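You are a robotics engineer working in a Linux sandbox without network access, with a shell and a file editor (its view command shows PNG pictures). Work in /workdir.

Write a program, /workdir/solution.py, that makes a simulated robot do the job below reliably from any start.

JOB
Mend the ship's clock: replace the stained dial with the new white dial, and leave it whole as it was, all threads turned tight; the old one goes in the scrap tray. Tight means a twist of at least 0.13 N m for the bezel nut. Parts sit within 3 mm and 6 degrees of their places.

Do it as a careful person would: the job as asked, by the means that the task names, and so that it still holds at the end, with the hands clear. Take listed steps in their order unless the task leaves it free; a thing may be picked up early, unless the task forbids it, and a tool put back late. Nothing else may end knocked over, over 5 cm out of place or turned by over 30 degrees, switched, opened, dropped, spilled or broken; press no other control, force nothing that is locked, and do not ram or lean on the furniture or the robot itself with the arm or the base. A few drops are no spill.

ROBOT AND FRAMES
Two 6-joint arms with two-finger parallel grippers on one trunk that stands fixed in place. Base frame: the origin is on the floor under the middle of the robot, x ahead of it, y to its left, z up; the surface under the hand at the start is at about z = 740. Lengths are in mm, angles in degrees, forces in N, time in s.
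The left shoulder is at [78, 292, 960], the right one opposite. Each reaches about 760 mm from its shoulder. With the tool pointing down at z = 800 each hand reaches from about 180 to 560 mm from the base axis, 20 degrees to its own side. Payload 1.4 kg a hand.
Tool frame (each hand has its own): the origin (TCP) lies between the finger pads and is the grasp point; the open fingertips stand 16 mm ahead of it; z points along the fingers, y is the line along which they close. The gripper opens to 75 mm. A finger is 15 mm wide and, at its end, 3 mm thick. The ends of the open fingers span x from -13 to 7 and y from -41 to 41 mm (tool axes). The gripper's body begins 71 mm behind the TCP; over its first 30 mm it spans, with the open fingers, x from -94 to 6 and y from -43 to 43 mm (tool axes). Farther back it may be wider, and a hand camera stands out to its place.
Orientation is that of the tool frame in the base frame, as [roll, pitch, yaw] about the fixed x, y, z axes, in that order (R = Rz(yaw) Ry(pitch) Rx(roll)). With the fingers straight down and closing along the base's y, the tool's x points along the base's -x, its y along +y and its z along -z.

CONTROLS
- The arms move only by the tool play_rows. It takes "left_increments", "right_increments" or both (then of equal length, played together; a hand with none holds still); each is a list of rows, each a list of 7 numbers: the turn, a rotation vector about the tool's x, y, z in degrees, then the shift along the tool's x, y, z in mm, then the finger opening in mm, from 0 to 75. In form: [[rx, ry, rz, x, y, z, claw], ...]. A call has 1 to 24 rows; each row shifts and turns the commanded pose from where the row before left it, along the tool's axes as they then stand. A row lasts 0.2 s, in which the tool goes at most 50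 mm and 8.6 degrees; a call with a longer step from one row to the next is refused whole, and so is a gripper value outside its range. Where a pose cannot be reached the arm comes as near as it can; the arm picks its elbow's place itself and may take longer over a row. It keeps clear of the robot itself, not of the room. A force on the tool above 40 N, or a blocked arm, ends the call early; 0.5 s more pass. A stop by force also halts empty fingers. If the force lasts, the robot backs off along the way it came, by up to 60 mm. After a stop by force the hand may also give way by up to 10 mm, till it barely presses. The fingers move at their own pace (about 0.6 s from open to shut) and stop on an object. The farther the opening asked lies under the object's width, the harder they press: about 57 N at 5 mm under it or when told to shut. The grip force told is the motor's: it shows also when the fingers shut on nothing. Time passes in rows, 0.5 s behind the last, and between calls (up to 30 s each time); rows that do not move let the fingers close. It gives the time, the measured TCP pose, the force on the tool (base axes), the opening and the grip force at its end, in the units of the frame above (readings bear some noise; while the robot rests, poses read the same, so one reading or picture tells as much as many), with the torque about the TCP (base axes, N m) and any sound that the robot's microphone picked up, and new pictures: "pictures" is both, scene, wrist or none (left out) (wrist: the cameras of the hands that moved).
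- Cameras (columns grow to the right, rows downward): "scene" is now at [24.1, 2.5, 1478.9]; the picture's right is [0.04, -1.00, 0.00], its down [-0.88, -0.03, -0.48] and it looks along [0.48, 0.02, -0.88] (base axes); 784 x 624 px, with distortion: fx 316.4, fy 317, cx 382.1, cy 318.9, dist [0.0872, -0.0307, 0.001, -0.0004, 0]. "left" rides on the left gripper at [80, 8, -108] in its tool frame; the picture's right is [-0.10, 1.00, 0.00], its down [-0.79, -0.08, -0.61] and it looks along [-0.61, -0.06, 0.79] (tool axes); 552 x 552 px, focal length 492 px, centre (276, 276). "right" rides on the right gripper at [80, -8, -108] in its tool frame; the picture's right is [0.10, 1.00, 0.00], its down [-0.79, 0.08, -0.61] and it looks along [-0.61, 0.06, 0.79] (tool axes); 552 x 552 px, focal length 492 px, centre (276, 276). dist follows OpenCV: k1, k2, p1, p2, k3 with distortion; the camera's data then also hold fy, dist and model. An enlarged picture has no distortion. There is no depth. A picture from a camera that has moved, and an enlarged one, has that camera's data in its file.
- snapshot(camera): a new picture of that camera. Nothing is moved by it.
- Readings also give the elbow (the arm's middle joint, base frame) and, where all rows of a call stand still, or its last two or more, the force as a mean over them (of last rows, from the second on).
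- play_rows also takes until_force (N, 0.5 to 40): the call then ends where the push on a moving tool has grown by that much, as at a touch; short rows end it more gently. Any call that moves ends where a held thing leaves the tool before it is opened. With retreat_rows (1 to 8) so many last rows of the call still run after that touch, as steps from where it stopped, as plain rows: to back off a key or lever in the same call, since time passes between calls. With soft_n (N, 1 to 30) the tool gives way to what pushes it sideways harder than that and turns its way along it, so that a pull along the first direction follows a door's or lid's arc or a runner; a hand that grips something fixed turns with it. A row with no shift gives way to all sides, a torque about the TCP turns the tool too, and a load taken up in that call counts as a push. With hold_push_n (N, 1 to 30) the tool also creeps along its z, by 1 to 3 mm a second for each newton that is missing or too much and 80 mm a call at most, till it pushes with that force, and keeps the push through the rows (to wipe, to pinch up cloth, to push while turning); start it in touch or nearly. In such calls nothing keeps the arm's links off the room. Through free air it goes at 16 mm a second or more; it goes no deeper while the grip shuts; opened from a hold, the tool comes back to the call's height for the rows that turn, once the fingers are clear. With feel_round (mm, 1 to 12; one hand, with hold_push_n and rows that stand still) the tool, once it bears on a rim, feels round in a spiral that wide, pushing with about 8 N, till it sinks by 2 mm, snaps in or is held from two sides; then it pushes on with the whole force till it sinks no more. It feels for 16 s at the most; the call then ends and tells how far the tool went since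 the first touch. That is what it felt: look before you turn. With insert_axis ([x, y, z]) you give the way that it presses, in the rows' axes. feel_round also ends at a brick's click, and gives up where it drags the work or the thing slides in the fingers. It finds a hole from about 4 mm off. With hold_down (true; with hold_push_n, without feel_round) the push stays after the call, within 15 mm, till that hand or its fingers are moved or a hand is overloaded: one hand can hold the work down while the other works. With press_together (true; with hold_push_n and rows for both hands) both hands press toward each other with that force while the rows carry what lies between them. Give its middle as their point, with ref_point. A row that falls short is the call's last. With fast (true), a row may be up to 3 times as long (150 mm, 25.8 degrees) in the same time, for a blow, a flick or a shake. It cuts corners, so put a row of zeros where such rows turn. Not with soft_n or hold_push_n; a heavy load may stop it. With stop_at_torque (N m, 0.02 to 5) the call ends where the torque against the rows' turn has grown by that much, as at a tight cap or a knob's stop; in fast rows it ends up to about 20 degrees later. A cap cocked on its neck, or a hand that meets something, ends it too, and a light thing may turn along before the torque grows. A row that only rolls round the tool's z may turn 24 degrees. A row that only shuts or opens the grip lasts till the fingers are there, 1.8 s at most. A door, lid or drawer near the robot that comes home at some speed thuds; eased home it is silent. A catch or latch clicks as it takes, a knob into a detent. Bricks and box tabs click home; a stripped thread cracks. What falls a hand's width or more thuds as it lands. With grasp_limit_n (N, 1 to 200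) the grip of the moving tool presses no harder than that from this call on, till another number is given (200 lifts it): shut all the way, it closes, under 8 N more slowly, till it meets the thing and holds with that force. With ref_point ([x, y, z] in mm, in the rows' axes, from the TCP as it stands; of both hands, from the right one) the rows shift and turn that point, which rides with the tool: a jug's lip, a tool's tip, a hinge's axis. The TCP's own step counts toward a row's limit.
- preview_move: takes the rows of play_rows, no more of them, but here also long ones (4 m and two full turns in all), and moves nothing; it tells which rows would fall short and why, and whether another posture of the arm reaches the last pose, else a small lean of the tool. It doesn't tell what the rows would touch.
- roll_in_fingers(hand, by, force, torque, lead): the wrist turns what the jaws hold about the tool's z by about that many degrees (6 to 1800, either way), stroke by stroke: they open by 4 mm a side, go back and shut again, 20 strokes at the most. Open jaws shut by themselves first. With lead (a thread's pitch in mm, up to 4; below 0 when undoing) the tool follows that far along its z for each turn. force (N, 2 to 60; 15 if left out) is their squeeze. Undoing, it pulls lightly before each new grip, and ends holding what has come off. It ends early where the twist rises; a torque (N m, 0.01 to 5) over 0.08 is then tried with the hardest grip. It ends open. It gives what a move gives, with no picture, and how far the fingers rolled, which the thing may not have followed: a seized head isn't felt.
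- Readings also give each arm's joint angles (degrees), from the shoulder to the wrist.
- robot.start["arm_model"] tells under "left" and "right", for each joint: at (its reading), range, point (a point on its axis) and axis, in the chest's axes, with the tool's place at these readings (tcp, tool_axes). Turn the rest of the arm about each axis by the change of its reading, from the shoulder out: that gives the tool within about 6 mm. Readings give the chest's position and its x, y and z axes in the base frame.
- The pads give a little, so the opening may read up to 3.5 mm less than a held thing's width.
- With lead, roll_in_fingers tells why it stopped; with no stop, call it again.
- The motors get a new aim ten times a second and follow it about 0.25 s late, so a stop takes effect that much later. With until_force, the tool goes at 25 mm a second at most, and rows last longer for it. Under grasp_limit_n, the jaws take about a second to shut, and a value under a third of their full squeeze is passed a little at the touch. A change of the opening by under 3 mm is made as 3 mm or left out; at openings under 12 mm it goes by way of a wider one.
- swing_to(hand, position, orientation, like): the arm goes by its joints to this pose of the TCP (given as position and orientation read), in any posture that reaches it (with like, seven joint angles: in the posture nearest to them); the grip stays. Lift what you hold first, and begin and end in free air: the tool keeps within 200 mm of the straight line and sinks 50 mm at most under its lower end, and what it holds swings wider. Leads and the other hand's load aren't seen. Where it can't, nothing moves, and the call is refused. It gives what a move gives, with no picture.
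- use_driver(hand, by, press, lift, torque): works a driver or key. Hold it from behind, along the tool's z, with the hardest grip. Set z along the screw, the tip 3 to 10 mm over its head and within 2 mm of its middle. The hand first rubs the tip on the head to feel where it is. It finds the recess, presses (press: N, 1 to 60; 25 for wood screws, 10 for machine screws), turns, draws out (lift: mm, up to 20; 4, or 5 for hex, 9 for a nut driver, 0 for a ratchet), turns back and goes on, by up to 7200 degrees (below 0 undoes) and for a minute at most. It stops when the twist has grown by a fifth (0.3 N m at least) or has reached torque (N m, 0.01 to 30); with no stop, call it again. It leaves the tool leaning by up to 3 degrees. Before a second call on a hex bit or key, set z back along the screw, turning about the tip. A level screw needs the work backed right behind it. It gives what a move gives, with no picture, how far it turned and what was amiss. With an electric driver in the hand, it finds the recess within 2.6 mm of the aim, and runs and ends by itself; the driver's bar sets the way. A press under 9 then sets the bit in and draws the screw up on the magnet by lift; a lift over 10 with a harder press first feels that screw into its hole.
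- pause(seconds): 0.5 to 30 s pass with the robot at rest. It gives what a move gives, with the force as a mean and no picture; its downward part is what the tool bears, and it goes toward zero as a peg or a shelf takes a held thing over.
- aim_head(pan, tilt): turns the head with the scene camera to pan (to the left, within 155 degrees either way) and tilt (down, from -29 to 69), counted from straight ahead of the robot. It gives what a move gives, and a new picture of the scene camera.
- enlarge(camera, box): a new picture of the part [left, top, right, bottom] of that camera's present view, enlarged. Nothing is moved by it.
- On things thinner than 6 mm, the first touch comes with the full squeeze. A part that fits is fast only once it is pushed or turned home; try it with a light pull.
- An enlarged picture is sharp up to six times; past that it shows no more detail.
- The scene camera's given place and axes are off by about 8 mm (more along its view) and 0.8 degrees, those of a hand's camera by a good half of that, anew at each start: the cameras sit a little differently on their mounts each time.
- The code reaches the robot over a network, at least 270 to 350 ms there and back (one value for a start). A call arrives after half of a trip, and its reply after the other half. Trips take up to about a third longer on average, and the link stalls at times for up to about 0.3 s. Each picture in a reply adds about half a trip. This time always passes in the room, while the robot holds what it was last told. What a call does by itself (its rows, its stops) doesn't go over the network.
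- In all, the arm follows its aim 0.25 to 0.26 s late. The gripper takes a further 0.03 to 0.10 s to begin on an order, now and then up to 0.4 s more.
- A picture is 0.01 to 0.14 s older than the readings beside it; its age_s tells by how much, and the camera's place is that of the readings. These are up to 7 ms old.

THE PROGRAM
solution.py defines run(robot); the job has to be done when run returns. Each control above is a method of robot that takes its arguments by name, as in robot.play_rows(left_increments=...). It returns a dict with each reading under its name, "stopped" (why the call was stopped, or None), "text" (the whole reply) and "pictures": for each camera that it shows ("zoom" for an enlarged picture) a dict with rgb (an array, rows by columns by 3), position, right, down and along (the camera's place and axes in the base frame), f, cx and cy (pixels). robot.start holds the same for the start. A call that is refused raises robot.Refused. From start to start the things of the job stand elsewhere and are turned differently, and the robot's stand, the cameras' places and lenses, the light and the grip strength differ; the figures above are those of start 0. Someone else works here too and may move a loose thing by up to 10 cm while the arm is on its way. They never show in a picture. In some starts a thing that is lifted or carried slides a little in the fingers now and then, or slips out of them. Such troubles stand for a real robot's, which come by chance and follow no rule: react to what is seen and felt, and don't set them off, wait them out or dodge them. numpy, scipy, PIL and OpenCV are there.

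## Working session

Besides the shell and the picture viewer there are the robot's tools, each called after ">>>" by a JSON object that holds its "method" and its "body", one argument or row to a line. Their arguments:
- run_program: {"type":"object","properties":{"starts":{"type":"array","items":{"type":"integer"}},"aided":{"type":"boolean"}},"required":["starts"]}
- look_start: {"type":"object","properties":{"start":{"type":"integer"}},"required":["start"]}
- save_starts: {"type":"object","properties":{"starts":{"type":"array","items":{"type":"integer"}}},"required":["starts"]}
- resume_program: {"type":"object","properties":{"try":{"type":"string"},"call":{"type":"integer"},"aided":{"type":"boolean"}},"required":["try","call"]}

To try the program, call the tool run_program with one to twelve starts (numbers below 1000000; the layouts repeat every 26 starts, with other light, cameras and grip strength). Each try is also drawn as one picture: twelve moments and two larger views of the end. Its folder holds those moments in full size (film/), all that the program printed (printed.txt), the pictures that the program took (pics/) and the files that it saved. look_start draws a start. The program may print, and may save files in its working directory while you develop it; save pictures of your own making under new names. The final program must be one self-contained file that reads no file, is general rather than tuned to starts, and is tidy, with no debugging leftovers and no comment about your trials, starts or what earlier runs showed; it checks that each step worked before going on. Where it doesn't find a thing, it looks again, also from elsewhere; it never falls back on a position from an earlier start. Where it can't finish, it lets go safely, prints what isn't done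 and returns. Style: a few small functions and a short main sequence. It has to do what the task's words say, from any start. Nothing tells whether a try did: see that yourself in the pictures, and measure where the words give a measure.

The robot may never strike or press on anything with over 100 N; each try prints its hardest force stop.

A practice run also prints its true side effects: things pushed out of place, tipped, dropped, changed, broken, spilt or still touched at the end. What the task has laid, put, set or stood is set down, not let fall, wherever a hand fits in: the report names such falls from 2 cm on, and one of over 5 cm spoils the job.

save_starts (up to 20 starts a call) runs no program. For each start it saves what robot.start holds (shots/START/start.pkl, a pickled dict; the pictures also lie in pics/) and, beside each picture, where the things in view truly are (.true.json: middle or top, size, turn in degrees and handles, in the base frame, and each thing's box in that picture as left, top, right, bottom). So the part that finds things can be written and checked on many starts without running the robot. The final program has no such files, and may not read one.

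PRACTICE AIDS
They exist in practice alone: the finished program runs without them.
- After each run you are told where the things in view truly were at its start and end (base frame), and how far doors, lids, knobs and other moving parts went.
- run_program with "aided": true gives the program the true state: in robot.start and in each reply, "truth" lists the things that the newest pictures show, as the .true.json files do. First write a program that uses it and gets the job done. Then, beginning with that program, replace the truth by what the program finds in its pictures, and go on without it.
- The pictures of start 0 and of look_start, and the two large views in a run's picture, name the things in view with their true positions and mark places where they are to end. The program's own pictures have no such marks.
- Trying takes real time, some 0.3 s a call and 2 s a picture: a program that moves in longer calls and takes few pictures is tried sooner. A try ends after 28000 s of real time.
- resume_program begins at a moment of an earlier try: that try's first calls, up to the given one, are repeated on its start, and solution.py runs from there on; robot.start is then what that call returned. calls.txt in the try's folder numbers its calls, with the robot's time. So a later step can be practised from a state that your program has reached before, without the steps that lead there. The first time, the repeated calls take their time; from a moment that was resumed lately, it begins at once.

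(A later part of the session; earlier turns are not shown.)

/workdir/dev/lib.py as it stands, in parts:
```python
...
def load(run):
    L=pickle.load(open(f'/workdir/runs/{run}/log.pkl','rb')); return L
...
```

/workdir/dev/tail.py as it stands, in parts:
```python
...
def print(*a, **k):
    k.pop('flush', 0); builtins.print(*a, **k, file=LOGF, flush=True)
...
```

```bash
cd /workdir; sed -n 250,272p src/f_job.py; cat src/c_vision.py; cat dev/tail.py dev/x0.py dev/x2.py dev/x5.py
```

```text
        self.found(arm, part, view, pose, 20)
        off, part.pose, part.astray = inv(home) @ part.pose, None, False
        part.out = float(np.clip(off[2, 3], 0, THREAD)) if part in self.nuts else 0.0
        return off

    def inspect(self, part):
        """Look at how a part sits in the fingers; if the fit is poor, try whether it has slid or tilted."""
        arm = part.arm
        guess = arm.pose() @ part.held
        view = self.view_of(arm, part, guess, 8)
        loose, heights = ((2, 0.1, 1.5, 12), (0,)) if part.small else ((2, 1.5, 4, 6), (0, -3, 3))
        quality, pose = arm.find(view, part, guess, loose, 6, part.turns(6, guess), heights)
        if quality < 0.55:
            slid = arm.find(view, part, guess, (4, 3, 8, 12), 10, part.turns(2), (-8, -4, 0, 4), range(-12, 13, 6))
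            quality, pose = slid if slid[0] > quality + 0.1 else (quality, pose)
        if not part.gripped() or (quality < 0.45 and not part.tumbled()):
            raise Trouble(f'the {part.name} is not in the fingers')
        self.found(arm, part, view, pose, 20)
        part.held = inv(arm.pose()) @ part.pose

    def visit(self, part, place):
        """Look for a thing near a place, from above; tells whether it is there."""
        load = next((other for other in self.parts if other.arm), None)
# ---------------------------------------------------------------- fitting outlines to pictures

class View:
    """A picture, its colour gradients and the pixels that no finger covers."""

    def __init__(self, picture):
        self.rgb, self.f = picture['rgb'], picture['f']
        self.centre = np.array([picture['cx'], picture['cy']]) - 0.5
        self.camera = frame(picture['position'])
        axes = np.array([picture[k] for k in ('right', 'down', 'along')]).T
        self.camera[:3, :3] = Rotation.from_matrix(axes).as_matrix()
        r, g, b = cv2.split(np.log(cv2.GaussianBlur(self.rgb.astype(np.float32), (0, 0), 0.8) + 20))
        self.colour = np.dstack([(r + g + b) / 3, 2 * (r - g), 0.75 * (r + g - 2 * b)])
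        self.gx = cv2.Sobel(self.colour, cv2.CV_32F, 1, 0) / 8
        self.gy = cv2.Sobel(self.colour, cv2.CV_32F, 0, 1) / 8
        self.free = np.ones(self.rgb.shape[:2], np.uint8)

    def pixels(self, points):
        return points[..., :2] / np.maximum(points[..., 2:], 1) * self.f + self.centre

    def cover(self, points, margin):
        """Mark the hull of these points (camera frame) as hidden."""
        hull = cv2.convexHull(np.clip(self.pixels(points), -8000, 8000).round().astype(np.int32))
        cv2.fillConvexPoly(self.free, hull, 0)
        cv2.polylines(self.free, [hull], True, 0, 2 * margin + 1)

    def keep(self, mask):
        """Drop the edges that do not border on a mask."""
        mask = cv2.dilate(mask.astype(np.uint8), np.ones((11, 11)))[..., None]
        self.gx, self.gy = self.gx * mask, self.gy * mask

    def shows(self, uv):
        height, width = self.free.shape
        col, row = np.clip(uv, 0, [width - 1, height - 1]).astype(int).T
        return (uv > 3).all(1) & (uv < [width - 4, height - 4]).all(1) & (self.free[row, col] > 0)

    def project(self, T, edges):
        """The pixels of edge points, and the edges' normals in the picture."""
        points = apply(T, edges[:, :3])
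        uv = self.pixels(points)
        along = self.pixels(points + 0.1 * edges[:, 3:] @ T[:3, :3].T) - uv
        return uv, along[:, ::-1] * [-1, 1] / (norm(along, axis=1)[:, None] + 1e-9)

    def match(self, uv, normals, reach):
        """How far along each normal the best edge lies, and how clear it is."""
        steps = np.arange(-2 * reach, 2 * reach + 1) / 2
        slope = 0
        for side in (-1.5, 0, 1.5):
            at = (uv + side * normals[:, ::-1] * [1, -1])[:, None] + normals[:, None] * steps[:, None]
            gx, gy = (cv2.remap(g, at.astype(np.float32), None, cv2.INTER_LINEAR) for g in (self.gx, self.gy))
            slope = slope + (gx * normals[:, None, :1] + gy * normals[:, None, 1:]) / 3
        g = norm(slope, axis=2)
        peak = np.pad((g[:, 1:-1] >= g[:, 2:]) & (g[:, 1:-1] > g[:, :-2]), ((0, 0), (1, 1)))
        k = np.argmax(peak * g / (g + 0.08) * np.exp(-0.5 * (steps / (0.6 * reach)) ** 2), 1).clip(1, len(steps) - 2)
        i = np.arange(len(k))
        a, b, c = g[i, k - 1], g[i, k], g[i, k + 1]
        offset = steps[k] + 0.25 * np.clip((a - c) / np.minimum(a - 2 * b + c, -1e-6), -1, 1)
        return offset, peak[i, k] * b ** 2 / (b ** 2 + 0.03 ** 2)


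def search(view, shape, guesses, span):
    """Slide each guessed pose (camera frame) over the picture by up to span mm; returns scores and poses."""
    depth = apply(guesses[0], shape.middle)[2]
    span = span * view.f / depth
    step = int(np.clip(span / 25 + 1.5, 2, 5))
    total = np.sqrt((view.gx ** 2 + view.gy ** 2).sum(2)) + 1e-6
    maps = []
    for cos, sin in polar(1, np.arange(8) * 22.5).T.astype(np.float32):
        g = norm(view.gx * cos + view.gy * sin, axis=2)
        m = cv2.dilate((g / total) ** 6 * g / (g + 0.04), np.ones((2 * step - 1,) * 2))
        maps.append(np.pad(np.where(view.free, cv2.GaussianBlur(m, (0, 0), 0.6 * step), 0.3), 1, constant_values=0.3))
    maps, shifts, found = np.array(maps, np.float32), np.arange(-int(span / step), span / step + 0.1).astype(int) * step, []
    for T in guesses:
        edges = shape.seen(T)
        uv, normals = view.project(T, edges[::len(edges) // 400 + 1])
        way = np.round(bearing(normals.T) / 22.5).astype(int) % 8
        cols, rows = (np.clip(uv[:, [k]].round().astype(int) + 1 + shifts, 0, maps.shape[2 - k] - 1) for k in (0, 1))
        score = maps[way[:, None, None], rows[:, :, None], cols[:, None, :]].mean(0)
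        row, col = np.unravel_index(score.argmax(), score.shape)
        found.append((score.max(), frame(np.array([shifts[col], shifts[row], 0]) * depth / view.f) @ T))
    return found


def fit(view, shape, pose, sigma, x, T):
    """From x and T on, find the x (0 give or take sigma) for which pose(x) lays the shape on the picture's edges.

    Returns how clear an edge each visible point of the outline has under it, and x.
    """
    prior = np.diag(np.array(sigma, float) ** -2)
    for reach in (0, 0, 8, 6, 4, 3, 2, 2):
        edges = shape.seen(T)
        edges = edges[view.shows(view.project(T, edges)[0])]
        if len(edges) < 12:
            return np.zeros(1), x
        uv, normals = view.project(T, edges)
        offset, weight = view.match(uv, normals, reach) if reach else (0, np.ones(len(uv)))
        here, *moved = (((view.pixels(apply(pose(x + d), edges[:, :3])) - uv) * normals).sum(1)
                        for d in np.vstack([0 * x, 1e-3 * np.eye(len(x))]))
        J, step = (np.array(moved) - here).T / 1e-3, 0 * x
        for _ in range(6):
            miss = offset - here - J @ step
            w = weight / (1 + (miss / (0.2 * reach + 0.2)) ** 2) ** 2 / 3 if reach else weight
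            step = np.linalg.solve(J.T @ (J * w[:, None]) + prior, J.T @ (w * (offset - here)) - prior @ x)
        x = x + step
        T = pose(x)
    return weight * (abs(miss) < 1.3), x


def locate(view, shape, pose, sigma, span, variants=((),), tries=1):
    """Search and fit; returns the share of the outline that fits, and x. Each variant is an x to begin the search with."""
    starts = [np.pad(np.array(x, float), (0, len(sigma) - len(x))) for x in variants]
    found = sorted(zip(search(view, shape, [pose(x) for x in starts], span), starts), key=lambda item: -item[0][0])
    fits = [(score, *fit(view, shape, pose, sigma, x, T)) for (score, T), x in found[:tries]]
    _, hits, x = max(fits, key=lambda item: item[0] * item[1].sum())
    return hits.mean(), x


def dial_turn(view, T, widest):
    """By how much, up to widest, the dial's numerals and ticks are turned from its pose T (camera frame)."""
    angles = np.arange(1440) / 4

    def ink(radii):
        uv = view.pixels(apply(T, np.array([np.c_[polar(r, angles).T, 0 * angles + 1.5] for r in radii])))
        light = cv2.remap(view.colour[..., 0], uv.astype(np.float32), None, cv2.INTER_LINEAR).mean(0)
        dark = (maximum_filter1d(light, 90, mode='wrap') - light) * (shown := view.shows(uv.reshape(-1, 2)).reshape(len(radii), -1).all(0))
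        return (dark - dark.sum() / max(1, shown.sum())) * shown

    widths = np.array([2.2, 4.4, 6.5, 8.7, 4, 6.2, 8.3, 10.5, 6.2, 4, 6.2, 8.3])
    numerals = (abs(wrap(angles[:, None] - 60 + 30 * np.arange(12))) < 0.8 * widths).any(1)
    turns, dark = np.arange(-widest, widest, 0.25), ink(np.arange(29, 37))
    turn = turns[np.argmax([np.roll(numerals, int(4 * t)) @ dark for t in turns])]
    return turn + np.angle(ink(np.arange(41.3, 43.3, 0.5)) @ np.exp(60j * np.radians(angles - turn)), deg=True) / 60



# ======== dev harness
import pickle, time, os
np.set_printoptions(precision=2, suppress=True, linewidth=170)
FITS = []
import builtins
LOGF = open('log.txt', 'w')
def print(*a, **k):
    k.pop('flush', 0); builtins.print(*a, **k, file=LOGF, flush=True)
class Rec:
    def __init__(s, robot, replay=None, upto=0):
        s.robot = robot; s.log = []; s.Refused = robot.Refused; s.old = []; s.n = 0
        s.start = robot.start
        if replay:
            s.start, old = pickle.load(open('/workdir/runs/%s/log.pkl' % replay, 'rb'))[:2]
            s.old = old[:upto]
        s.truth = s.start.get('truth'); s.t = 0
    def __getattr__(s, name):
        def f(**k):
            s.n += 1
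            if s.n <= len(s.old):
                n0, k0, r0 = s.old[s.n-1]
                assert n0 == name, (s.n, n0, name)
                s.log.append((n0, k0, r0)); r = dict(r0)
                r['pictures'] = {c: dict(p, rgb=cv2.imdecode(p['rgb'], 1)) for c, p in r0['pictures'].items()}
                if s.n == len(s.old): print('---- live from here')
            else:
                try: r = getattr(s.robot, name)(**k); r0 = dict(r)
                except s.Refused as e: print('   [%d REFUSED] %s' % (s.n, e)); s.n -= 1; raise
                r0['pictures'] = {c: dict(p, rgb=cv2.imencode('.png', p['rgb'])[1]) for c, p in r['pictures'].items()}
                s.log.append((name, k, r0))
            s.truth = r.get('truth', s.truth); s.t = r.get('time_s', s.t)
            extra = [l for l in r['text'].split('\n') if not l.startswith(('time_s', 'left_', 'right_', 'chest', 'head', 'left joints', 'right joints')) and 'times; it has' not in l and l.strip() and l != 'taken']
            if extra: print('   [%d %s]' % (s.n, name), ' | '.join(extra)[:400])
            return r
        return f
    def save(s):
        pickle.dump((s.start, s.log, FITS), open('log.pkl', 'wb'))
    def true(s, *names):
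        return [(x['name'], [int(v) for v in x['centre']], int(x['yaw']), x['tilt']) for x in (s.truth or []) if 'centre' in x and any(n in x['name'] for n in names)]
REC = None
_locate = locate
def locate(view, shape, pose, sigma, span, *a, **k):
    q, x = _locate(view, shape, pose, sigma, span, *a, **k)
    T = pose(x); E = shape.seen(T); uv = view.project(T, E)[0]
    FITS.append(dict(n=REC.n, q=q, x=x, T=T, T0=pose(0*x), uv=uv.astype(np.float32), ok=view.shows(uv), free=cv2.imencode('.png', view.free)[1], sigma=sigma, span=span))
    print('      fit@%d q=%.2f n=%d' % (REC.n, q, view.shows(uv).sum()), x)
    return q, x
T00 = time.time()
def say(*a): print('[%d %.0fs %.0fr]' % (REC.n, REC.t, time.time()-T00), *a, flush=True)
def st(arm, tag=''):
    P = arm.pose(); r = arm.reply; h = arm.side
    say(tag, 'tip', apply(P, (0, 0, TIP)) - (0, 0, TABLE), 'head %.1f' % heading_of(P), 'z', np.degrees(P[:2, 2]), 'aim-read', arm.aim[:3, 3]-arm.read[:3, 3], 'F', r.get(h+'_mean force', r[h+'_force']), 'T', r[h+'_wrist_torque'], 'w', arm.width, r[h+'_grip_force'])
def run(robot):
    global REC
    REC = Rec(robot, *globals().get('REPLAY', ()))
    import traceback
    try: main(REC)
    except Exception:
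        print(traceback.format_exc()); builtins.print(traceback.format_exc()[-300:])
    finally:
        say('end'); REC.save(); builtins.print('calls', REC.n, 'sim', REC.t, 'real', int(time.time()-T00))
def begin(robot):
    left, right = Arm(robot, 'left'), Arm(robot, 'right')
    T = robot.start['truth']
    c = np.mean([x['centre'] for x in T if x['name'] == 'bezel nut'], 0)
    clock = flat(c[0], c[1], TABLE, T[0]['yaw'])
    right.move(tips_at((280, -330, 960), 0))
    whole = CASE + BEZEL.raised(44) + DIAL.raised(44)
    for k in range(3): whole = whole + on_post(NUT, k, 76)
    a = bearing(c[:2]-left.base)
    left.move(tips_at((*(c[:2]-polar(70, a)), TABLE+150), a))
    v = left.look(); free = v.free.copy(); left.find_mount(v)
    v = left.look()
    clock = left.sight(v, whole, clock, (1, .5), 2, 35, [(0,0,0,0,0,0,i,j,k) for i in (-3,0,3) for j in (-3,0,3) for k in (-3,3)], 4)
    left.move(tips_at((*(c[:2]-polar(35, a)), TABLE+110), a))
    clock = left.sight(left.look(), whole, clock)
    say(left.offset, unframe(clock))
    return left, right, clock, whole, a

LAY = {(380, 77): 0, (487, 65): 1, (390, 77): 2, (390, 44): 3, (324, -9): 4, (368, -29): 5, (273, 100): 6, (362, -40): 7, (373, 98): 8, (407, 48): 9, (367, 73): 10, (319, 55): 11, (440, 74): 12, (452, 47): 13, (269, 45): 14, (321, 9): 15, (494, 72): 16, (489, 79): 17, (434, 115): 18, (399, 22): 19, (435, 73): 20, (452, 8): 21, (370, 48): 22, (353, 31): 23, (351, 113): 24, (381, -36): 25}
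def layout(robot):
    c = robot.start['truth'][0]['centre']; return LAY[min(LAY, key=lambda k: abs(k[0]-c[0])+abs(k[1]-c[1]))]
def tr(*n): say(REC.true(*n))
def rel(part):
    return unframe(inv(B.clock @ up(part.out) @ part.home) @ part.arm.pose() @ part.held)
def trace(cls, *names):
    for name in names:
        def wrapf(f, name=name):
            def g(self, *a, **k):
                r = f(self, *a, **k)
                part = next((x for x in a if isinstance(x, Part)), getattr(self, 'nut', None))
                arm = next((x for x in a if isinstance(x, Arm)), None) or getattr(self, 'arm', None) or (part and part.arm)
                tag = name + ' ' + (part.name if part else '') + (' -> %s' % (unframe(r) if isinstance(r, np.ndarray) else r,) if name in ('gauge', 'visit', 'tighten', 'comes_off', 'lower', 'touch_down') else '')
                if part and part.arm: tag += ' rel%s h=%.1f' % (rel(part), B.height(part))
                st(arm, tag) if arm else say(tag)
                return r
            return g
        setattr(cls, name, wrapf(getattr(cls, name)))
trace(Bench, 'take', 'lift', 'release', 'hover', 'lower', 'press', 'gauge', 'visit', 'guide')
trace(Thread, 'approach', 'comes_off', 'tighten')
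_play = Arm.play
def play(self, **k):
    import sys
    n = len(self.rows); ok = _play(self, **k); f = sys._getframe(2); caller = f.f_code.co_name
    if caller in ('lift', 'press'): p = next(p for p in B.parts if p.arm is self); say('  %s rows %d' % (caller, n), rel(p), 'h=%.1f' % B.height(p), 'F', self.reply[self.side+'_force'])
    elif caller == 'touch_down': st(self, '  touch')
    elif k.get('stop_at_torque') or k.get('fast'): say('  stroke', ok, apply(self.pose(), (0, 0, TIP))-(0, 0, TABLE), '%.0f' % heading_of(self.pose()), self.width, self.reply['stopped'] or '')
    return ok
Arm.play = play
def state(b):
    return dict(parts=[(p.pose, p.out) for p in (*b.parts, b.tray)], b={k: getattr(b, k) for k in ('clock', 'correction', 'clutter')},
                arms=[{k: v for k, v in vars(a).items() if k not in ('robot', 'lens', 'reply')} for a in b.arms], berth=b.berth and b.berth[2],
                table={k: v for k, v in vars(b.table).items() if k != 'view'})
_attempt = attempt; STEP = 0; STATES = {}
def attempt(b, step, part):
    global STEP
    STATES[REC.n] = (STEP, state(b)); pickle.dump(STATES, open('states.pkl', 'wb'))
    say('STEP', STEP, step.__name__, part.name); _attempt(b, step, part); STEP += 1
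    say('DONE', [x for x in REC.true(part.name, 'case')], unframe(b.pose(part)))
def setup(robot):
    global B, STEP
    if 'RESUME' in globals():
        run_, n = RESUME; now = robot.start; robot.start = pickle.load(open('/workdir/runs/%s/log.pkl' % run_, 'rb'))[0]
        b = B = Bench(robot); SS = pickle.load(open('/workdir/runs/%s/states.pkl' % run_, 'rb')); k = max(x for x in SS if x <= n); STEP, S = SS[k]
        for p, (p.pose, p.out) in zip((*b.parts, b.tray), S['parts']): pass
        vars(b).update(S['b']); b.berth = (0, 0, S['berth']) if S['berth'] is not None else None
        for a, d in zip(b.arms, S['arms']):
            vars(a).update(d)
            if k != n: a.note(now); a.aim = a.read
        b.table = Survey.__new__(Survey); vars(b.table).update(S['table'])
    else:
        b = B = Bench(robot); look_round(b); say('begun', unframe(b.clock), [a.offset for a in b.arms]); tr('case', 'white')
    return b
def main(robot):
    b = setup(robot)
    try:
        for step, part in job(b)[STEP:]: attempt(b, step, part)
        say('ALL DONE'); builtins.print('ALL DONE')
    except Trouble as e: say('GAVE UP', e); builtins.print('GAVE UP', e); b.let_go()
    b.retire()
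_seek = Bench.seek
def seek(b, part):
    try: _seek(b, part)
    finally:
        T = b.pose(part); say('SEEK', part.name, T[:3, 3], 'yaw %.0f tilt %.0f' % (yaw_of(T), tilt_of(T)), 'home' if part.pose is None else 'ASTRAY' if part.astray else '', REC.true(part.name))
Bench.seek = seek
DROPS = {2: [('take_off', 'minute hand', 25), ('install', 'hour hand', 20), ('install', 'bezel', 20)],
         13: [('take_off', 'hour hand', 30), ('install', 'white dial', 25), ('install', 'minute hand', 30)],
         22: [('take_off', 'minute hand', 42), ('scrap', 'stained dial', 40), ('install', 'minute hand', 15)],
         10: [('take_off', 'bezel', 35), ('install', 'hour hand', 38), ('screw_on', 'bezel nut', 45)],
         19: [('unscrew', 'bezel nut', 62), ('take_off', 'hour hand', 14), ('install', 'minute hand', 110)]}
_attempt2 = attempt; NOW = None; PLAN5 = []
def attempt(b, step, part):
    global NOW
    NOW = step.__name__; _attempt2(b, step, part)
_inspect = Bench.inspect
def inspect(b, part):
    import sys
    _inspect(b, part)
    hit = [d for d in PLAN5 if d[:2] == (NOW, part.name)]
    if hit and sys._getframe(1).f_code.co_name in ('carry', 'unscrew'):
        PLAN5.remove(hit[0]); radius = hit[0][2]; rng = np.random.default_rng(radius + len(PLAN5))
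        arm = part.arm; c = b.clock[:2, 3]; way = rng.uniform(0, 360)
        xy = c + polar(radius, bearing(arm.base - c) + rng.uniform(-70, 70) + (180 if radius < 40 and rng.random() < .5 else 0))
        head = arm.outward(xy); off = apply(tips_at((0, 0, 0), head, 0) @ part.held, (0, 0, 0))[:2]
        arm.travel(tips_at((*(xy - off - polar(15, way)), SAFE), head, 0))
        arm.toward(tips_at((*(xy - off - polar(8, way)), SAFE), head, 0), 8); arm.claw = part.opening
        arm.toward(tips_at((*(xy - off + polar(15, way)), SAFE), head, 0), 8); arm.wait(4); arm.play()
        say('DROPPED', part.name, xy); raise Trouble('dropped on purpose')
Bench.inspect = inspect
_main = main
def main(robot):
    PLAN5.extend(DROPS.get(layout(robot), [])); _main(robot)
```

```bash
cd /workdir; cat dev/tray24.py dev/refit.py dev/sub.py dev/fake.py; cat lg.sh; cat dev/strokes.py dev/prys.py
```

```text
exec(open('dev/refit.py').read())
run='025_start24'; L=load(run); b=bench_at(run,L,187)
S=pickle.load(open(f'runs/{run}/states.pkl','rb'))[186][1]
b.table=Survey.__new__(Survey); vars(b.table).update(S['table']); b.berth=None
print('tray',unframe(b.tray.pose),'offsets',[a.offset for a in b.arms])
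def goals(arm,grip): return turned(up(4)@b.tray.pose,arm,grip)
for arm,grip,goal in islice(b.plans(b.old,goals),12):
    t=goal@grip; print(arm.side,'lean %.0f head %.0f'%(180-tilt_of(t),heading_of(t)),t[:3,3],arm.inverse(t)[0]-arm.offset,arm.inverse(up(38)@t)[0][2]-arm.offset[2], 'take head %.0f'%heading_of(b.pose(b.old)@grip))
# refit: helpers to redo a fit on a logged picture
exec(open('dev/lib.py').read())
def view_of(L,n):
    st,log,F=L; v=View(pic(P(log,n))); f=[f for f in F if f['n']==n][-1]; v.free=cv2.imdecode(f['free'],0); return v,f
def refind(L,n,shape,variants,tries=3,sigma=None,span=None):
    v,f=view_of(L,n); T0=f['T0']
    pose=lambda x: T0@flat(*x[1:4],x[0])@frame(turn=(*x[4:],0))
    return locate(v,shape,pose,f['sigma'] if sigma is None else sigma,span or f['span'],variants,tries)

def bench_at(run,L,n):
    st,log,F=L; S=pickle.load(open(f'runs/{run}/states.pkl','rb')); k=max(x for x in S if x<n); S=S[k][1]
    b=Bench(R0(st))
    for p,(p.pose,p.out) in zip((*b.parts,b.tray),S['parts']): pass
    vars(b).update(S['b'])
    for a,d in zip(b.arms,S['arms']):
        vars(a).update(d)
        for name,kw,r in log[k:n]:
            if a.side+'_increments' in kw: a.note(r)
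    return b
def sub(f,a,b,n=1):
    s=open('/workdir/src/'+f).read(); assert s.count(a)>=1,(f,a); assert n!=1 or s.count(a)==1,(f,a,s.count(a)); open('/workdir/src/'+f,'w').write(s.replace(a,b))
def redef(f,name,new):
    """replace a whole def (method or function)"""
    import re
    s=open('/workdir/src/'+f).read(); m=list(re.finditer(r'^( *)def %s\('%name,s,re.M)); assert len(m)==1,(name,len(m)); m=m[0]
    e=re.compile(r'\n\n+(?= {0,%d}\S)'%len(m.group(1))).search(s,m.end()); end=e.start()+1 if e else len(s.rstrip('\n'))+1
    open('/workdir/src/'+f,'w').write(s[:m.start()]+new.lstrip('\n')+s[end:])
# a perfect robot with blind vision, to test the logic offline
exec(open('dev/offline.py').read().split("Bench.retire=")[0])
class Fake(Rb):
    Refused=RuntimeError
    def __init__(s,k):
        Rb.__init__(s,k); s.a={h:Arm(s,h) for h in ('left','right')}; s.T={h:a.read for h,a in s.a.items()}; s.w={h:75 for h in s.a}; s.t=0; s.n=0; s.q={h:a.q for h,a in s.a.items()}; s.pics=0
    def reply(s):
        r=dict(stopped=None,text='')
        for h,a in s.a.items():
            q=np.zeros(7); q[JOINTS]=s.q[h]
            r.update({h+'_position':s.T[h][:3,3],h+'_orientation':Rotation.from_matrix(s.T[h][:3,:3]).as_euler('xyz',degrees=True),h+'_width':s.w[h],h+'_joint angles':q,h+'_force':[0,0,0],h+'_wrist_torque':[0,0,0],h+'_grip_force':0})
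        return r
    def play_rows(s,fast=False,**k):
        s.n+=1; s.t+=1
        for h,a in s.a.items():
            for row in k.get(h+'_increments',[]):
                assert norm(row[:3])<=8.6*(3 if fast else 1) and norm(row[3:6])<=50*(3 if fast else 1),row
                s.T[h]=s.T[h]@frame(row[3:6],row[:3]); s.t+=.2; s.q[h],m=a.inverse(s.T[h],s.q[h])
                rm=min((s.q[h]-a.limits[:,0]).min(),(a.limits[:,1]-s.q[h]).min(),(apply(s.T[h],BULK)[:,[0,2]]-SHELF).max(1).min())
                if (m>.5 or rm<0) and getattr(s,'w0',0)!=s.n: s.w0=s.n; print('   !! unreachable',h,s.T[h][:3,3].round(),'%.1f %.1f'%(m,rm),s.q[h].round())
                s.w[h]=row[6]
                if row[6]==0:
                    tip=apply(s.T[h],(0,0,TIP)); s.w[h]=s.cur.width
        return s.reply()
def blind():
    def look(s,*a):
        s.robot.pics+=1; return s.lens
    Arm.look=look; Arm.find_mount=lambda s:1; Bench.view_of=lambda s,arm,*a:look(arm)
    Arm.find=lambda s,v,sh,g,*a,**k:(1,g)
    globals()['dial_turn']=lambda *a:0
def fake(k):
    r=Fake(k); b=Bench(r); blind()
    T={x['name']:x for x in S[k][2] if 'centre' in x}; c=np.mean([x['centre'] for x in S[k][2] if x['name']=='bezel nut'],0)
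    Arm.touch_down=lambda s:apply(s.pose(),FINGER_HULLS[0])[:,2].min(); Arm.sight=lambda s,*a,**k:(1,flat(*c[:2],TABLE,T['clock case']['yaw']),s.offset); b.begin(0,55)
    b.new.pose=flat(*T['white dial']['centre'][:2],TABLE,T['white dial']['yaw'])
    return r,b
if __name__=='__main__':
  Bench.press=lambda s,arm:setattr(arm,'heard','snap')
  def do_up(s):
      s.approach(s.ends[1]); s.turn(-1); s.back(-1); s.arm.go(fast=True); s.tighten(); s.nut.out=0; s.verify()
  Thread.do_up=do_up
  _take=Bench.take
  def take(s,arm,part,grip):
      print(part.name[:4]+'%s%.0f'%(arm.side[0],180-tilt_of(grip)),end=' '); _take(s,arm,part,grip)
  Bench.take=take
  for k in [int(a) for a in sys.argv[1:]] or sorted(S):
    t0=time.time(); r,b=fake(k); print('==',k,end=' ')
    try:
      for step,part in job(b): r.cur=part; attempt(b,step,part)
    except Trouble as e: print('  TROUBLE',e)
    print('  calls',r.n,'pics',r.pics,'sim',int(r.t),'cpu',int(time.time()-t0))
#!/bin/bash
# lg.sh run from to [fits]
awk -v a=$2 -v b=$3 'match($0,/^ *\[([0-9]+) /){n=substr($0,RSTART,RLENGTH); gsub(/[^0-9]/,"",n); n+=0} match($0,/fit@[0-9]+/){n=substr($0,RSTART+4,RLENGTH-4)+0} n>=a && n<=b' runs/$1/log.txt | { if [ -z "$4" ]; then grep -v 'fit@'; else cat; fi; } | grep -v '  stroke' | sed -E 's/ +/ /g; s/\[ /[/g; s/ [0-9]+s [0-9]+r\]/]/; s/ T \[[^]]*\]//; s/; the commanded pose.*//' | cut -c1-${W:-200}
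import re,glob,sys
for run in sorted(glob.glob('runs/%s_start*'%sys.argv[1])):
    L=[l for l in open(run+'/log.txt') if 'fit@' not in l]; o=[]
    for i,l in enumerate(L):
        m=re.search(r'STEP \d+ (\w)',l)
        if m: step=m.group(1)
        m=re.search(r'approach bezel nut tip \[(.*?)\].* z \[(.*?)\] aim-read \[(.*?)\]',l)
        if m:
            nom=82 if step=='u' else 87; f=lambda s:[float(x) for x in s.split()]
            z=[f(re.search(r'stroke \w+ \[(.*?)\]',k).group(1))[2] for k in L[i+1:i+4] if 'stroke' in k]
            lean=sum(x*x for x in f(m.group(2)))**.5
            o.append('%s L%.0f a%+.0f s%+.0f>%s'%(step,lean,f(m.group(1))[2]-nom,f(m.group(3))[2],','.join('%+.0f'%(x-nom) for x in z)))
    print(run[5:].replace('start',''),' | '.join(o[:7]))
import pickle,glob,sys,numpy as np
from scipy.spatial.transform import Rotation as R
np.set_printoptions(precision=1,suppress=True,linewidth=200)
def pose(r,s): return np.array(r[s+'_position']),R.from_euler('xyz',r[s+'_orientation'],degrees=True)
for f in sorted(glob.glob('runs/%s_start*/log.pkl'%sys.argv[1])):
    st,log,F=pickle.load(open(f,'rb'))[:3]; cnt=0
    for n,(name,a,r) in enumerate(x[:3] for x in log):
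        if 'heard' in r['text'] and 'pop' in r['text'] and name=='play_rows':
            s='left' if 'left_increments' in a else 'right'
            k=n
            while log[k][0]=='play_rows' and abs(log[k][2][s+'_width']-11)<2.5 and k>n-14: k-=1
            k+=1
            if len(a[s+'_increments'])>4: continue
            p0,R0=pose(log[k][2],s); o=[]
            for j in range(k+1,n+3):
                if log[j][0]!='play_rows': break
                p,Rr=pose(log[j][2],s); h=[l for l in log[j][2]['text'].split('\n') if l.startswith('heard')]
                o.append('%.1f%s'%(-(R0.inv()*Rr).as_rotvec(degrees=True)[1],'('+h[0][7:]+')' if h else ''))
            cnt+=1
            if cnt<5: print(f[9:-8],n+1,'w%.1f'%log[k][2][s+'_width'],' '.join(o))
```

```bash
cd /workdir; grep -E "STEP|^[a-z_]+: |GAVE|SEEK" runs/027_start16/log.txt | cut -c1-220 | uniq | tail -42; python dev/prys.py 027 | head -40; python dev/strokes.py 027
```

```text
unscrew: a nut is out of reach
[37 92s 243r] SEEK bezel nut [522.31   8.2  816.36] yaw -94 tilt 0 home [('bezel nut', [520, 8, 822], -94, 0), ('bezel nut', [528, 131, 822], -94, 0), ('bezel nut', [418, 77, 822], -94, 0)]
[79 212s 722r] STEP 1 unscrew bezel nut
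[108 316s 1037r] STEP 2 unscrew bezel nut
[137 411s 1341r] STEP 3 take_off bezel
[154 448s 1445r] STEP 4 take_off minute hand
take_off: the minute hand does not come up
[187 514s 1657r] SEEK minute hand [491.44  71.69 796.  ] yaw -64 tilt 0 home [('minute hand', [495, 57, 800], -94, 0)]
take_off: the minute hand does not come up
[219 581s 1883r] SEEK minute hand [490.55  72.24 796.  ] yaw -64 tilt 0 home [('minute hand', [495, 57, 800], -94, 0)]
take_off: the minute hand does not come up
[251 648s 2107r] SEEK minute hand [490.44  72.31 796.  ] yaw -64 tilt 0 home [('minute hand', [495, 57, 800], -94, 0)]
take_off: the minute hand does not come up
[283 716s 2318r] SEEK minute hand [490.74  72.27 796.  ] yaw -65 tilt 0 home [('minute hand', [494, 57, 800], -94, 0)]
[310 767s 2463r] STEP 5 take_off hour hand
take_off: the hour hand does not come up
[349 843s 2781r] SEEK hour hand [489.91  72.71 787.  ] yaw 50 tilt 0 home [('hour hand', [494, 80, 792], -95, 0)]
take_off: the hour hand does not come up
[385 919s 3048r] SEEK hour hand [491.89  73.66 787.  ] yaw 50 tilt 0 home [('hour hand', [494, 80, 792], -95, 0)]
take_off: the hour hand does not come up
[419 990s 3275r] SEEK hour hand [493.08  71.14 787.  ] yaw 50 tilt 0 home [('hour hand', [494, 80, 792], -95, 0)]
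take_off: the hour hand does not come up
[451 1057s 3521r] SEEK hour hand [493.9   71.19 787.  ] yaw 50 tilt 0 home [('hour hand', [494, 80, 792], -95, 0)]
take_off: the hour hand does not come up
[486 1134s 3737r] SEEK hour hand [492.47  71.77 787.  ] yaw 51 tilt 0 home [('hour hand', [494, 80, 792], -96, 0)]
[516 1198s 3905r] STEP 6 scrap stained dial
[530 1239s 4031r] SEEK scrap tray [ 534.55 -188.84  735.4 ] yaw -0 tilt 1  [('scrap tray', [530, -182, 748], -90, 0)]
[538 1254s 4114r] SEEK scrap tray [ 534.36 -187.37  737.78] yaw -0 tilt 1  [('scrap tray', [530, -182, 748], -90, 0)]
[538 1254s 4114r] STEP 7 install white dial
[541 1262s 4135r] SEEK white dial [508.63 302.18 738.24] yaw -67 tilt 0  [('white dial', [504, 300, 745], -66, 0)]
install: the white dial is not in its place
[550 1280s 4203r] SEEK white dial [543.82 197.95 804.2 ] yaw 174 tilt 38 ASTRAY [('white dial', [601, 294, 745], -64, 0)]
install: no grip serves for the white dial
[556 1320s 4337r] SEEK white dial [548.6  202.89 800.55] yaw -107 tilt 37 ASTRAY [('white dial', [601, 294, 745], -64, 0)]
install: no grip serves for the white dial
[562 1360s 4467r] SEEK white dial [544.12 194.3  803.5 ] yaw 151 tilt 38 ASTRAY [('white dial', [601, 294, 745], -64, 0)]
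install: no grip serves for the white dial
[568 1400s 4584r] SEEK white dial [541.77 190.75 806.39] yaw 158 tilt 38 ASTRAY [('white dial', [601, 294, 745], -64, 0)]
install: no grip serves for the white dial
[570 1432s 4687r] SEEK white dial [600.04 165.77 817.56] yaw 172 tilt 37 ASTRAY [('white dial', [601, 294, 745], -64, 0)]
install: no grip serves for the white dial
[570 1432s 4698r] GAVE UP install has failed for the white dial
start1 163 w11.2 -0.1 0.7 1.4(pop) 1.4(snap) 1.4
start1 191 w11.2 0.0 0.8 1.7(pop) 1.8(snap) 1.6
start1 225 w11.2 0.1 0.8 1.7(pop) 1.8(snap) 1.6
start1 259 w11.2 0.2 0.9 1.9 3.1(pop) 3.1 2.7
start13 148 w10.6 0.1 1.2(pop) 1.4 0.9
start13 175 w11.0 0.3 1.3(pop) 1.3(snap) 0.7
start14 143 w10.8 -0.0 0.6(pop) 0.5(snap) 0.2
start14 173 w11.5 0.0 1.3(pop) 1.3(snap) 0.7
start14 209 w11.5 0.1 0.8 2.1(pop) 2.4 1.9
start15 139 w11.2 -0.0 0.9(pop) 0.9(snap) 0.5
start15 171 w11.0 -0.0 1.0(pop) 0.9 0.7
start15 200 w11.2 -0.1 0.8 2.0(pop) 2.0(snap) 1.5
start15 236 w11.2 0.0 0.6 2.0(pop) 2.0(snap) 1.6
start16 165 w10.7 0.1 0.6 1.4(pop) 1.6(snap) 1.3
start16 197 w10.9 0.0 1.0(pop) 0.9(snap) 0.6
start16 229 w10.9 0.3 1.3(pop) 1.7(snap) 1.6
start16 261 w10.9 0.1 1.0(pop) 1.1(snap) 0.6
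start17 137 w10.9 -0.0 1.4(pop) 1.3 0.8
start17 164 w11.2 0.0 1.1(pop) 1.1 0.8
start19 192 w11.1 -0.2 0.4(pop) 0.4(snap) -0.2
start19 220 w11.6 -0.1 0.8 1.6(pop) 1.0(snap) 0.5
start2 129 w11.1 -0.0 0.4 1.3(pop) 1.4 0.9
start2 182 w11.0 -0.1 -0.1 0.8(pop) 0.6(snap) 0.2
start21 131 w10.8 -0.3 0.6(pop) 0.5(snap) 0.1
start21 163 w10.8 -0.0 0.5
start21 198 w11.5 -0.0 0.6 1.1(pop) 1.0(snap) 0.5
start21 232 w11.5 -0.1 0.4 1.1(pop) 1.1(snap) 0.8
start22 127 w11.2 0.0 1.2(pop) 1.2 0.7
start24 126 w11.2 0.1 0.5(pop) 0.6(snap) 0.1
start24 154 w10.9 0.0 1.0(pop) 1.0(snap) 0.6
start6 158 w11.0 -0.5 -0.1 0.5 1.9(pop) 1.7 1.5
start6 186 w11.0 0.2 1.1(pop) 1.3(snap) 0.5
start6 222 w11.3 0.0 1.1 1.9(pop) 1.9(snap) 1.0
027_1 u L25 a-2 s+1>+1,+0,+1 | u L19 a+1 s-2>+2,+1,+2 | u L0 a+2 s-2>-3,-4,-2 | s L23 a+0 s-4>+3,+3,+3 | s L15 a-3 s+1>-5
027_13 u L11 a+0 s-2>+2,+2,+1 | u L0 a-1 s-2>-2,-2,-1 | u L1 a-1 s-1>-1,-1,-0 | s L11 a-1 s+5>-4 | s L0 a+0 s-0>-7 | s L0 a-0 s-3>-2
027_14 u L0 a+1 s-3>-1,-1,-0 | u L0 a-0 s-2>-1,+1,+0 | u L0 a+1 s-1>+2,-0,+1 | s L0 a-0 s-2>-5,-4,-5 | s L0 a-1 s-1>-0,-1,-1 | s L2 a+2 s-0>-2,-2,-2
027_15 u L0 a+0 s-3>-1,-2,-0 | u L0 a-0 s-2>-0,-1,+1 | u L0 a+1 s-4>+0,+0,+1
027_16 u L24 a+0 s-1>+2,+2,+2 | u L11 a+1 s-2>+0,-0,+2 | u L0 a-2 s-0>-3,-2,-2
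027_17 u L6 a-1 s-2>-2,-2,-1 | u L18 a+4 s-3>+1,-2,-2 | u L0 a-2 s-2>-1,-0,+0 | s L7 a-2 s+1>-3,-3,-3 | s L18 a-4 s+0>+1,-0,-2 | s L0 a-0 s-3>-2,-2,-3
027_19 u L0 a+3 s-2>-2,-2,-1 | u L0 a+4 s-1>+4 | u L0 a+6 s-5>+7 | u L6 a-0 s-0>-4,-5,-5 | u L0 a+1 s-3>-2,-1,-1
027_2 u L6 a+0 s-4>-3,-3,-1 | u L0 a-0 s-2>-1,-0,-0 | u L0 a-0 s-2>-0,+0,-1
027_21 u L6 a-3 s+1>-2,-2,-1 | u L10 a-3 s-0>+1,+2,+2 | u L0 a-0 s+0>-2,-2,-2 | s L6 a+6 s-4>-4,-4,-5 | s L6 a-2 s+2>-5,-6,-8 | s L0 a+1 s-2>-3,-4,-5
027_22 u L6 a-0 s-2>-1,-1,+0 | u L0 a+1 s-6>+3,+3,+4 | u L0 a+0 s-7>+4,+4,+5
027_24 u L0 a-1 s-3>-1,-1,-0 | u L0 a-0 s-3>-0,+0,+0 | u L0 a+0 s-3>+0,+2,+2
027_6 u L0 a+1 s-2>-1,-2,-1 | u L0 a+1 s-2>-1,-0,+2 | u L0 a+1 s-2>-1,-1,-0 | s L0 a-1 s-1>-4,-4,-4 | s L0 a+2 s-2>-2,-2,-3 | s L0 a-0 s-2>-2,-0,-1
```

```bash
cd /workdir; cat dev/lib.py | head -40; cat dev/moved.py
```

```text
import glob,pickle,sys
exec(''.join(open(f).read() for f in sorted(glob.glob('/workdir/src/[a-y]_*.py'))))
np.set_printoptions(precision=2, suppress=True, linewidth=190)
def load(run):
    L=pickle.load(open(f'/workdir/runs/{run}/log.pkl','rb')); return L
def pic(p): return dict(p,rgb=cv2.imdecode(p['rgb'],1))
class R0:
    def __init__(s,st): s.start=st
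def rect(p,T,z,c=(0,0),half=50,px=800,grid=10):
    v=View(pic(p)); s=(np.arange(px)+.5)/px*2*half-half; X,Y=np.meshgrid(c[0]+s,c[1]-s)
    uv=v.pixels(apply(T,np.dstack([X,Y,0*X+z]))).astype(np.float32); im=cv2.remap(v.rgb,uv,None,cv2.INTER_CUBIC)[...,::-1].copy()
    for g in np.arange(-200,200,grid):
        a=int((g-c[0]+half)/2/half*px); b=int((c[1]-g+half)/2/half*px)
        for h in np.arange(-200,200,grid):
            b2=int((c[1]-h+half)/2/half*px)
            if 0<=a<px and 0<=b2<px: cv2.drawMarker(im,(a,b2),(0,0,255),0,7)
        if 0<=a<px: cv2.putText(im,'%g'%g,(a,12),0,.4,(0,0,255))
        if 0<=b<px: cv2.putText(im,'%g'%g,(0,b),0,.4,(0,0,255))
    return im
def P(log,n): return list(log[n-1][2]['pictures'].values())[0]
def FT(F,n): return [f for f in F if f['n']==n][-1]['T']
import pickle,glob,sys,re,numpy as np
for f in sorted(glob.glob('runs/%s_start*/log.pkl'%sys.argv[1])):
    st,log,F=pickle.load(open(f,'rb'))[:3]; txt=open(f[:-3]+'txt').read()
    steps=[(int(a),b) for a,b in re.findall(r'\[(\d+) \S+ \S+\] STEP \d+ (.*)',txt)]
    last={}
    for n,(name,a,r) in enumerate([(0,0,st)]+[x[:3] for x in log]):
        T=[x for x in r.get('truth') or [] if 'centre' in x]
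        if not r.get('pictures'): continue
        for x in T:
            k=x['name']; p=np.array(x['centre'])
            if k=='bezel nut':
                if p[2]<750 and not any(np.linalg.norm(p-q)<8 for q in last.get(k,[])):
                    cur=[s for s in steps if s[0]<=n][-1:]
                    if cur and 'unscrew' not in cur[0][1]: print(f[5:-8],n,k,'new place',p,cur,[q.tolist() for q in last[k]])
                    last.setdefault(k,[]).append(p)
                continue
            if k in last:
                n0,p0,y0=last[k]
                mine=[s for s,e in zip(steps,steps[1:]+[(1e9,'')]) if s[0]<=n and e[0]>=n0 and k.split()[-1] in s[1] and k.split()[0].replace('glazed','bezel') in s[1]]
                if np.linalg.norm(p-p0)>14 and abs(p[2]-p0[2])<2 and (p[2]<760 or k=='clock case') and (not mine or n-n0<1e9):
                    held=any(l[0]=='play_rows' and any(0<l[2][s+'_width']<20 and l[2][s+'_grip_force']>20 for s in('left','right')) for l in log[n0:n]) and mine
                    if not held: print(f[5:-8],'%d-%d'%(n0,n),k,p0,'->',p,'d=%.0f'%np.linalg.norm(p-p0),'turn %.0f'%(x['yaw']-y0),[s for s in steps if s[0]<=n][-1:])
            last[k]=(n,p,x['yaw'])
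```

```bash
cd /workdir; W=220 ./lg.sh 027_start16 538 557 1 | cut -c1-200 | head -70; python ov.py 027_start16 4 400 541 543 546 548 550 552 554 556; python - <<'E'
import pickle
st,log,F=pickle.load(open('runs/027_start16/log.pkl','rb'))[:3]
for n in range(538,557):
    name,a,r=log[n-1][:3]
    print(n,name,[ (x['centre']) for x in r.get('truth') or [] if x['name']=='white dial'] if r['pictures'] else '', r['left_position'], r['time_s'])
E
```

```text
 fit@538 q=0.99 n=180 [0.35 -0.2 1.47 -2.22 -1.13 0.65]
[538] visit scrap tray -> True
[538] SEEK scrap tray [534.36 -187.37 737.78] yaw -0 tilt 1 [('scrap tray', [530, -182, 748], -90, 0)]
[538] DONE [('clock case', [493, 71, 783], -94, 0), ('stained dial', [528, -187, 749], -140, 0)] [534.67 -187.94 741.12 0.08 0.05 -138.04]
[538] STEP 7 install white dial
 fit@541 q=0.87 n=275 [-0. 4.63 2.26 -1.76 0.25 0.26]
[541] visit white dial -> True
[541] SEEK white dial [508.63 302.18 738.24] yaw -67 tilt 0 [('white dial', [504, 300, 745], -66, 0)]
 fit@543 q=0.22 n=164 [-0.01 25.71 4.15 7.21 0.12 -0.25]
install: the white dial is not in its place
 fit@546 q=0.17 n=275 [-0.03 56.42 -2.87 9.86 -0. -0.34]
[546] visit white dial -> False
 fit@550 q=0.13 n=173 [0.01 -55.19 -15.08 -3.96 0.07 -0.03]
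 fit@550 q=0.37 n=234 [-0. 28.34 -8.27 47.05 -0.68 36.21]
 fit@550 q=0.69 n=234 [-0. 0.72 0.07 0.61 1.43 1.55]
 fit@550 q=0.99 n=235 [-0. 36.91 -25.6 14.28 0.53 37.75]
 fit@550 q=0.99 n=235 [-0. 0.1 0.04 -0.08 -0.01 -0. ]
 fit@550 q=0.32 n=206 [-0. 17.53 3.2 48.65 -13.3 11.41]
 fit@550 q=0.35 n=208 [0. 0.46 3.1 0.02 -0.06 0.1 ]
 fit@550 q=0.18 n=212 [0. -24.02 -8.06 -27.77 -22.93 33.11]
 fit@550 q=0.19 n=213 [0. 0.19 -0.04 -0.24 -0.06 0.61]
 fit@550 q=0.22 n=203 [0. -22.82 -12.82 -38.53 -1.11 34.9 ]
 fit@550 q=0.33 n=194 [0. -4.69 -3.23 -1.91 0.41 2.08]
 fit@550 q=0.29 n=235 [0. -10.13 -16.12 -1.03 36.58 35.95]
 fit@550 q=0.35 n=236 [0. 1.82 1.9 -0.42 1.7 0.38]
 fit@550 q=0.98 n=235 [0. 54.39 7.06 14.32 0.52 37.75]
 fit@550 q=0.98 n=235 [0. 0.22 -0.02 -0.17 0. 0. ]
[550] visit white dial -> True
[550] SEEK white dial [543.82 197.95 804.2 ] yaw 174 tilt 38 ASTRAY [('white dial', [601, 294, 745], -64, 0)]
install: no grip serves for the white dial
 fit@552 q=0.10 n=261 [-0. 29.02 -55.36 1.16 -0.02 0.01]
[552] visit white dial -> False
 fit@556 q=0.12 n=177 [0.02 -53.81 -15.6 -5.58 0.06 -0.01]
 fit@556 q=0.42 n=228 [-0. 17.38 -5.67 55.16 -0.43 35.95]
 fit@556 q=0.69 n=229 [-0. 0.83 -0.15 0.68 1.24 1.19]
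 fit@556 q=0.99 n=234 [0. 41.65 -20.12 10.66 0.52 37.43]
 fit@556 q=0.99 n=234 [0. 0.14 -0.5 -0.12 -0.01 0. ]
 fit@556 q=0.29 n=209 [-0. 16.22 3.52 50.75 -18.57 11.83]
 fit@556 q=0.34 n=214 [0. -1.23 0.52 -2.57 1.06 -0.11]
 fit@556 q=0.17 n=206 [0. -21.81 -10.04 -34.21 -38.23 34.79]
 fit@556 q=0.19 n=201 [0.01 -1.94 -0.03 -1.88 -0.51 1.32]
 fit@556 q=0.24 n=201 [0. -30.92 -16.38 -25.24 21.8 29.93]
 fit@556 q=0.31 n=181 [0.01 -5.11 -3.51 -2.23 -1.03 0.52]
 fit@556 q=0.30 n=235 [-0. -10.85 -13.55 1.85 37.16 36. ]
 fit@556 q=0.37 n=236 [-0. -0.07 -0.14 0.04 1.1 0.64]
 fit@556 q=0.99 n=235 [0. 58.67 -6.08 10.86 0.51 37.43]
 fit@556 q=0.99 n=235 [0. 0.25 -0.25 -0.19 0. 0. ]
[556] visit white dial -> True
[556] SEEK white dial [548.6 202.89 800.55] yaw -107 tilt 37 ASTRAY [('white dial', [601, 294, 745], -64, 0)]
install: no grip serves for the white dialTraceback (most recent call last):
  File "<stdin>", line 5, in <module>
KeyError: 'left_position'
```

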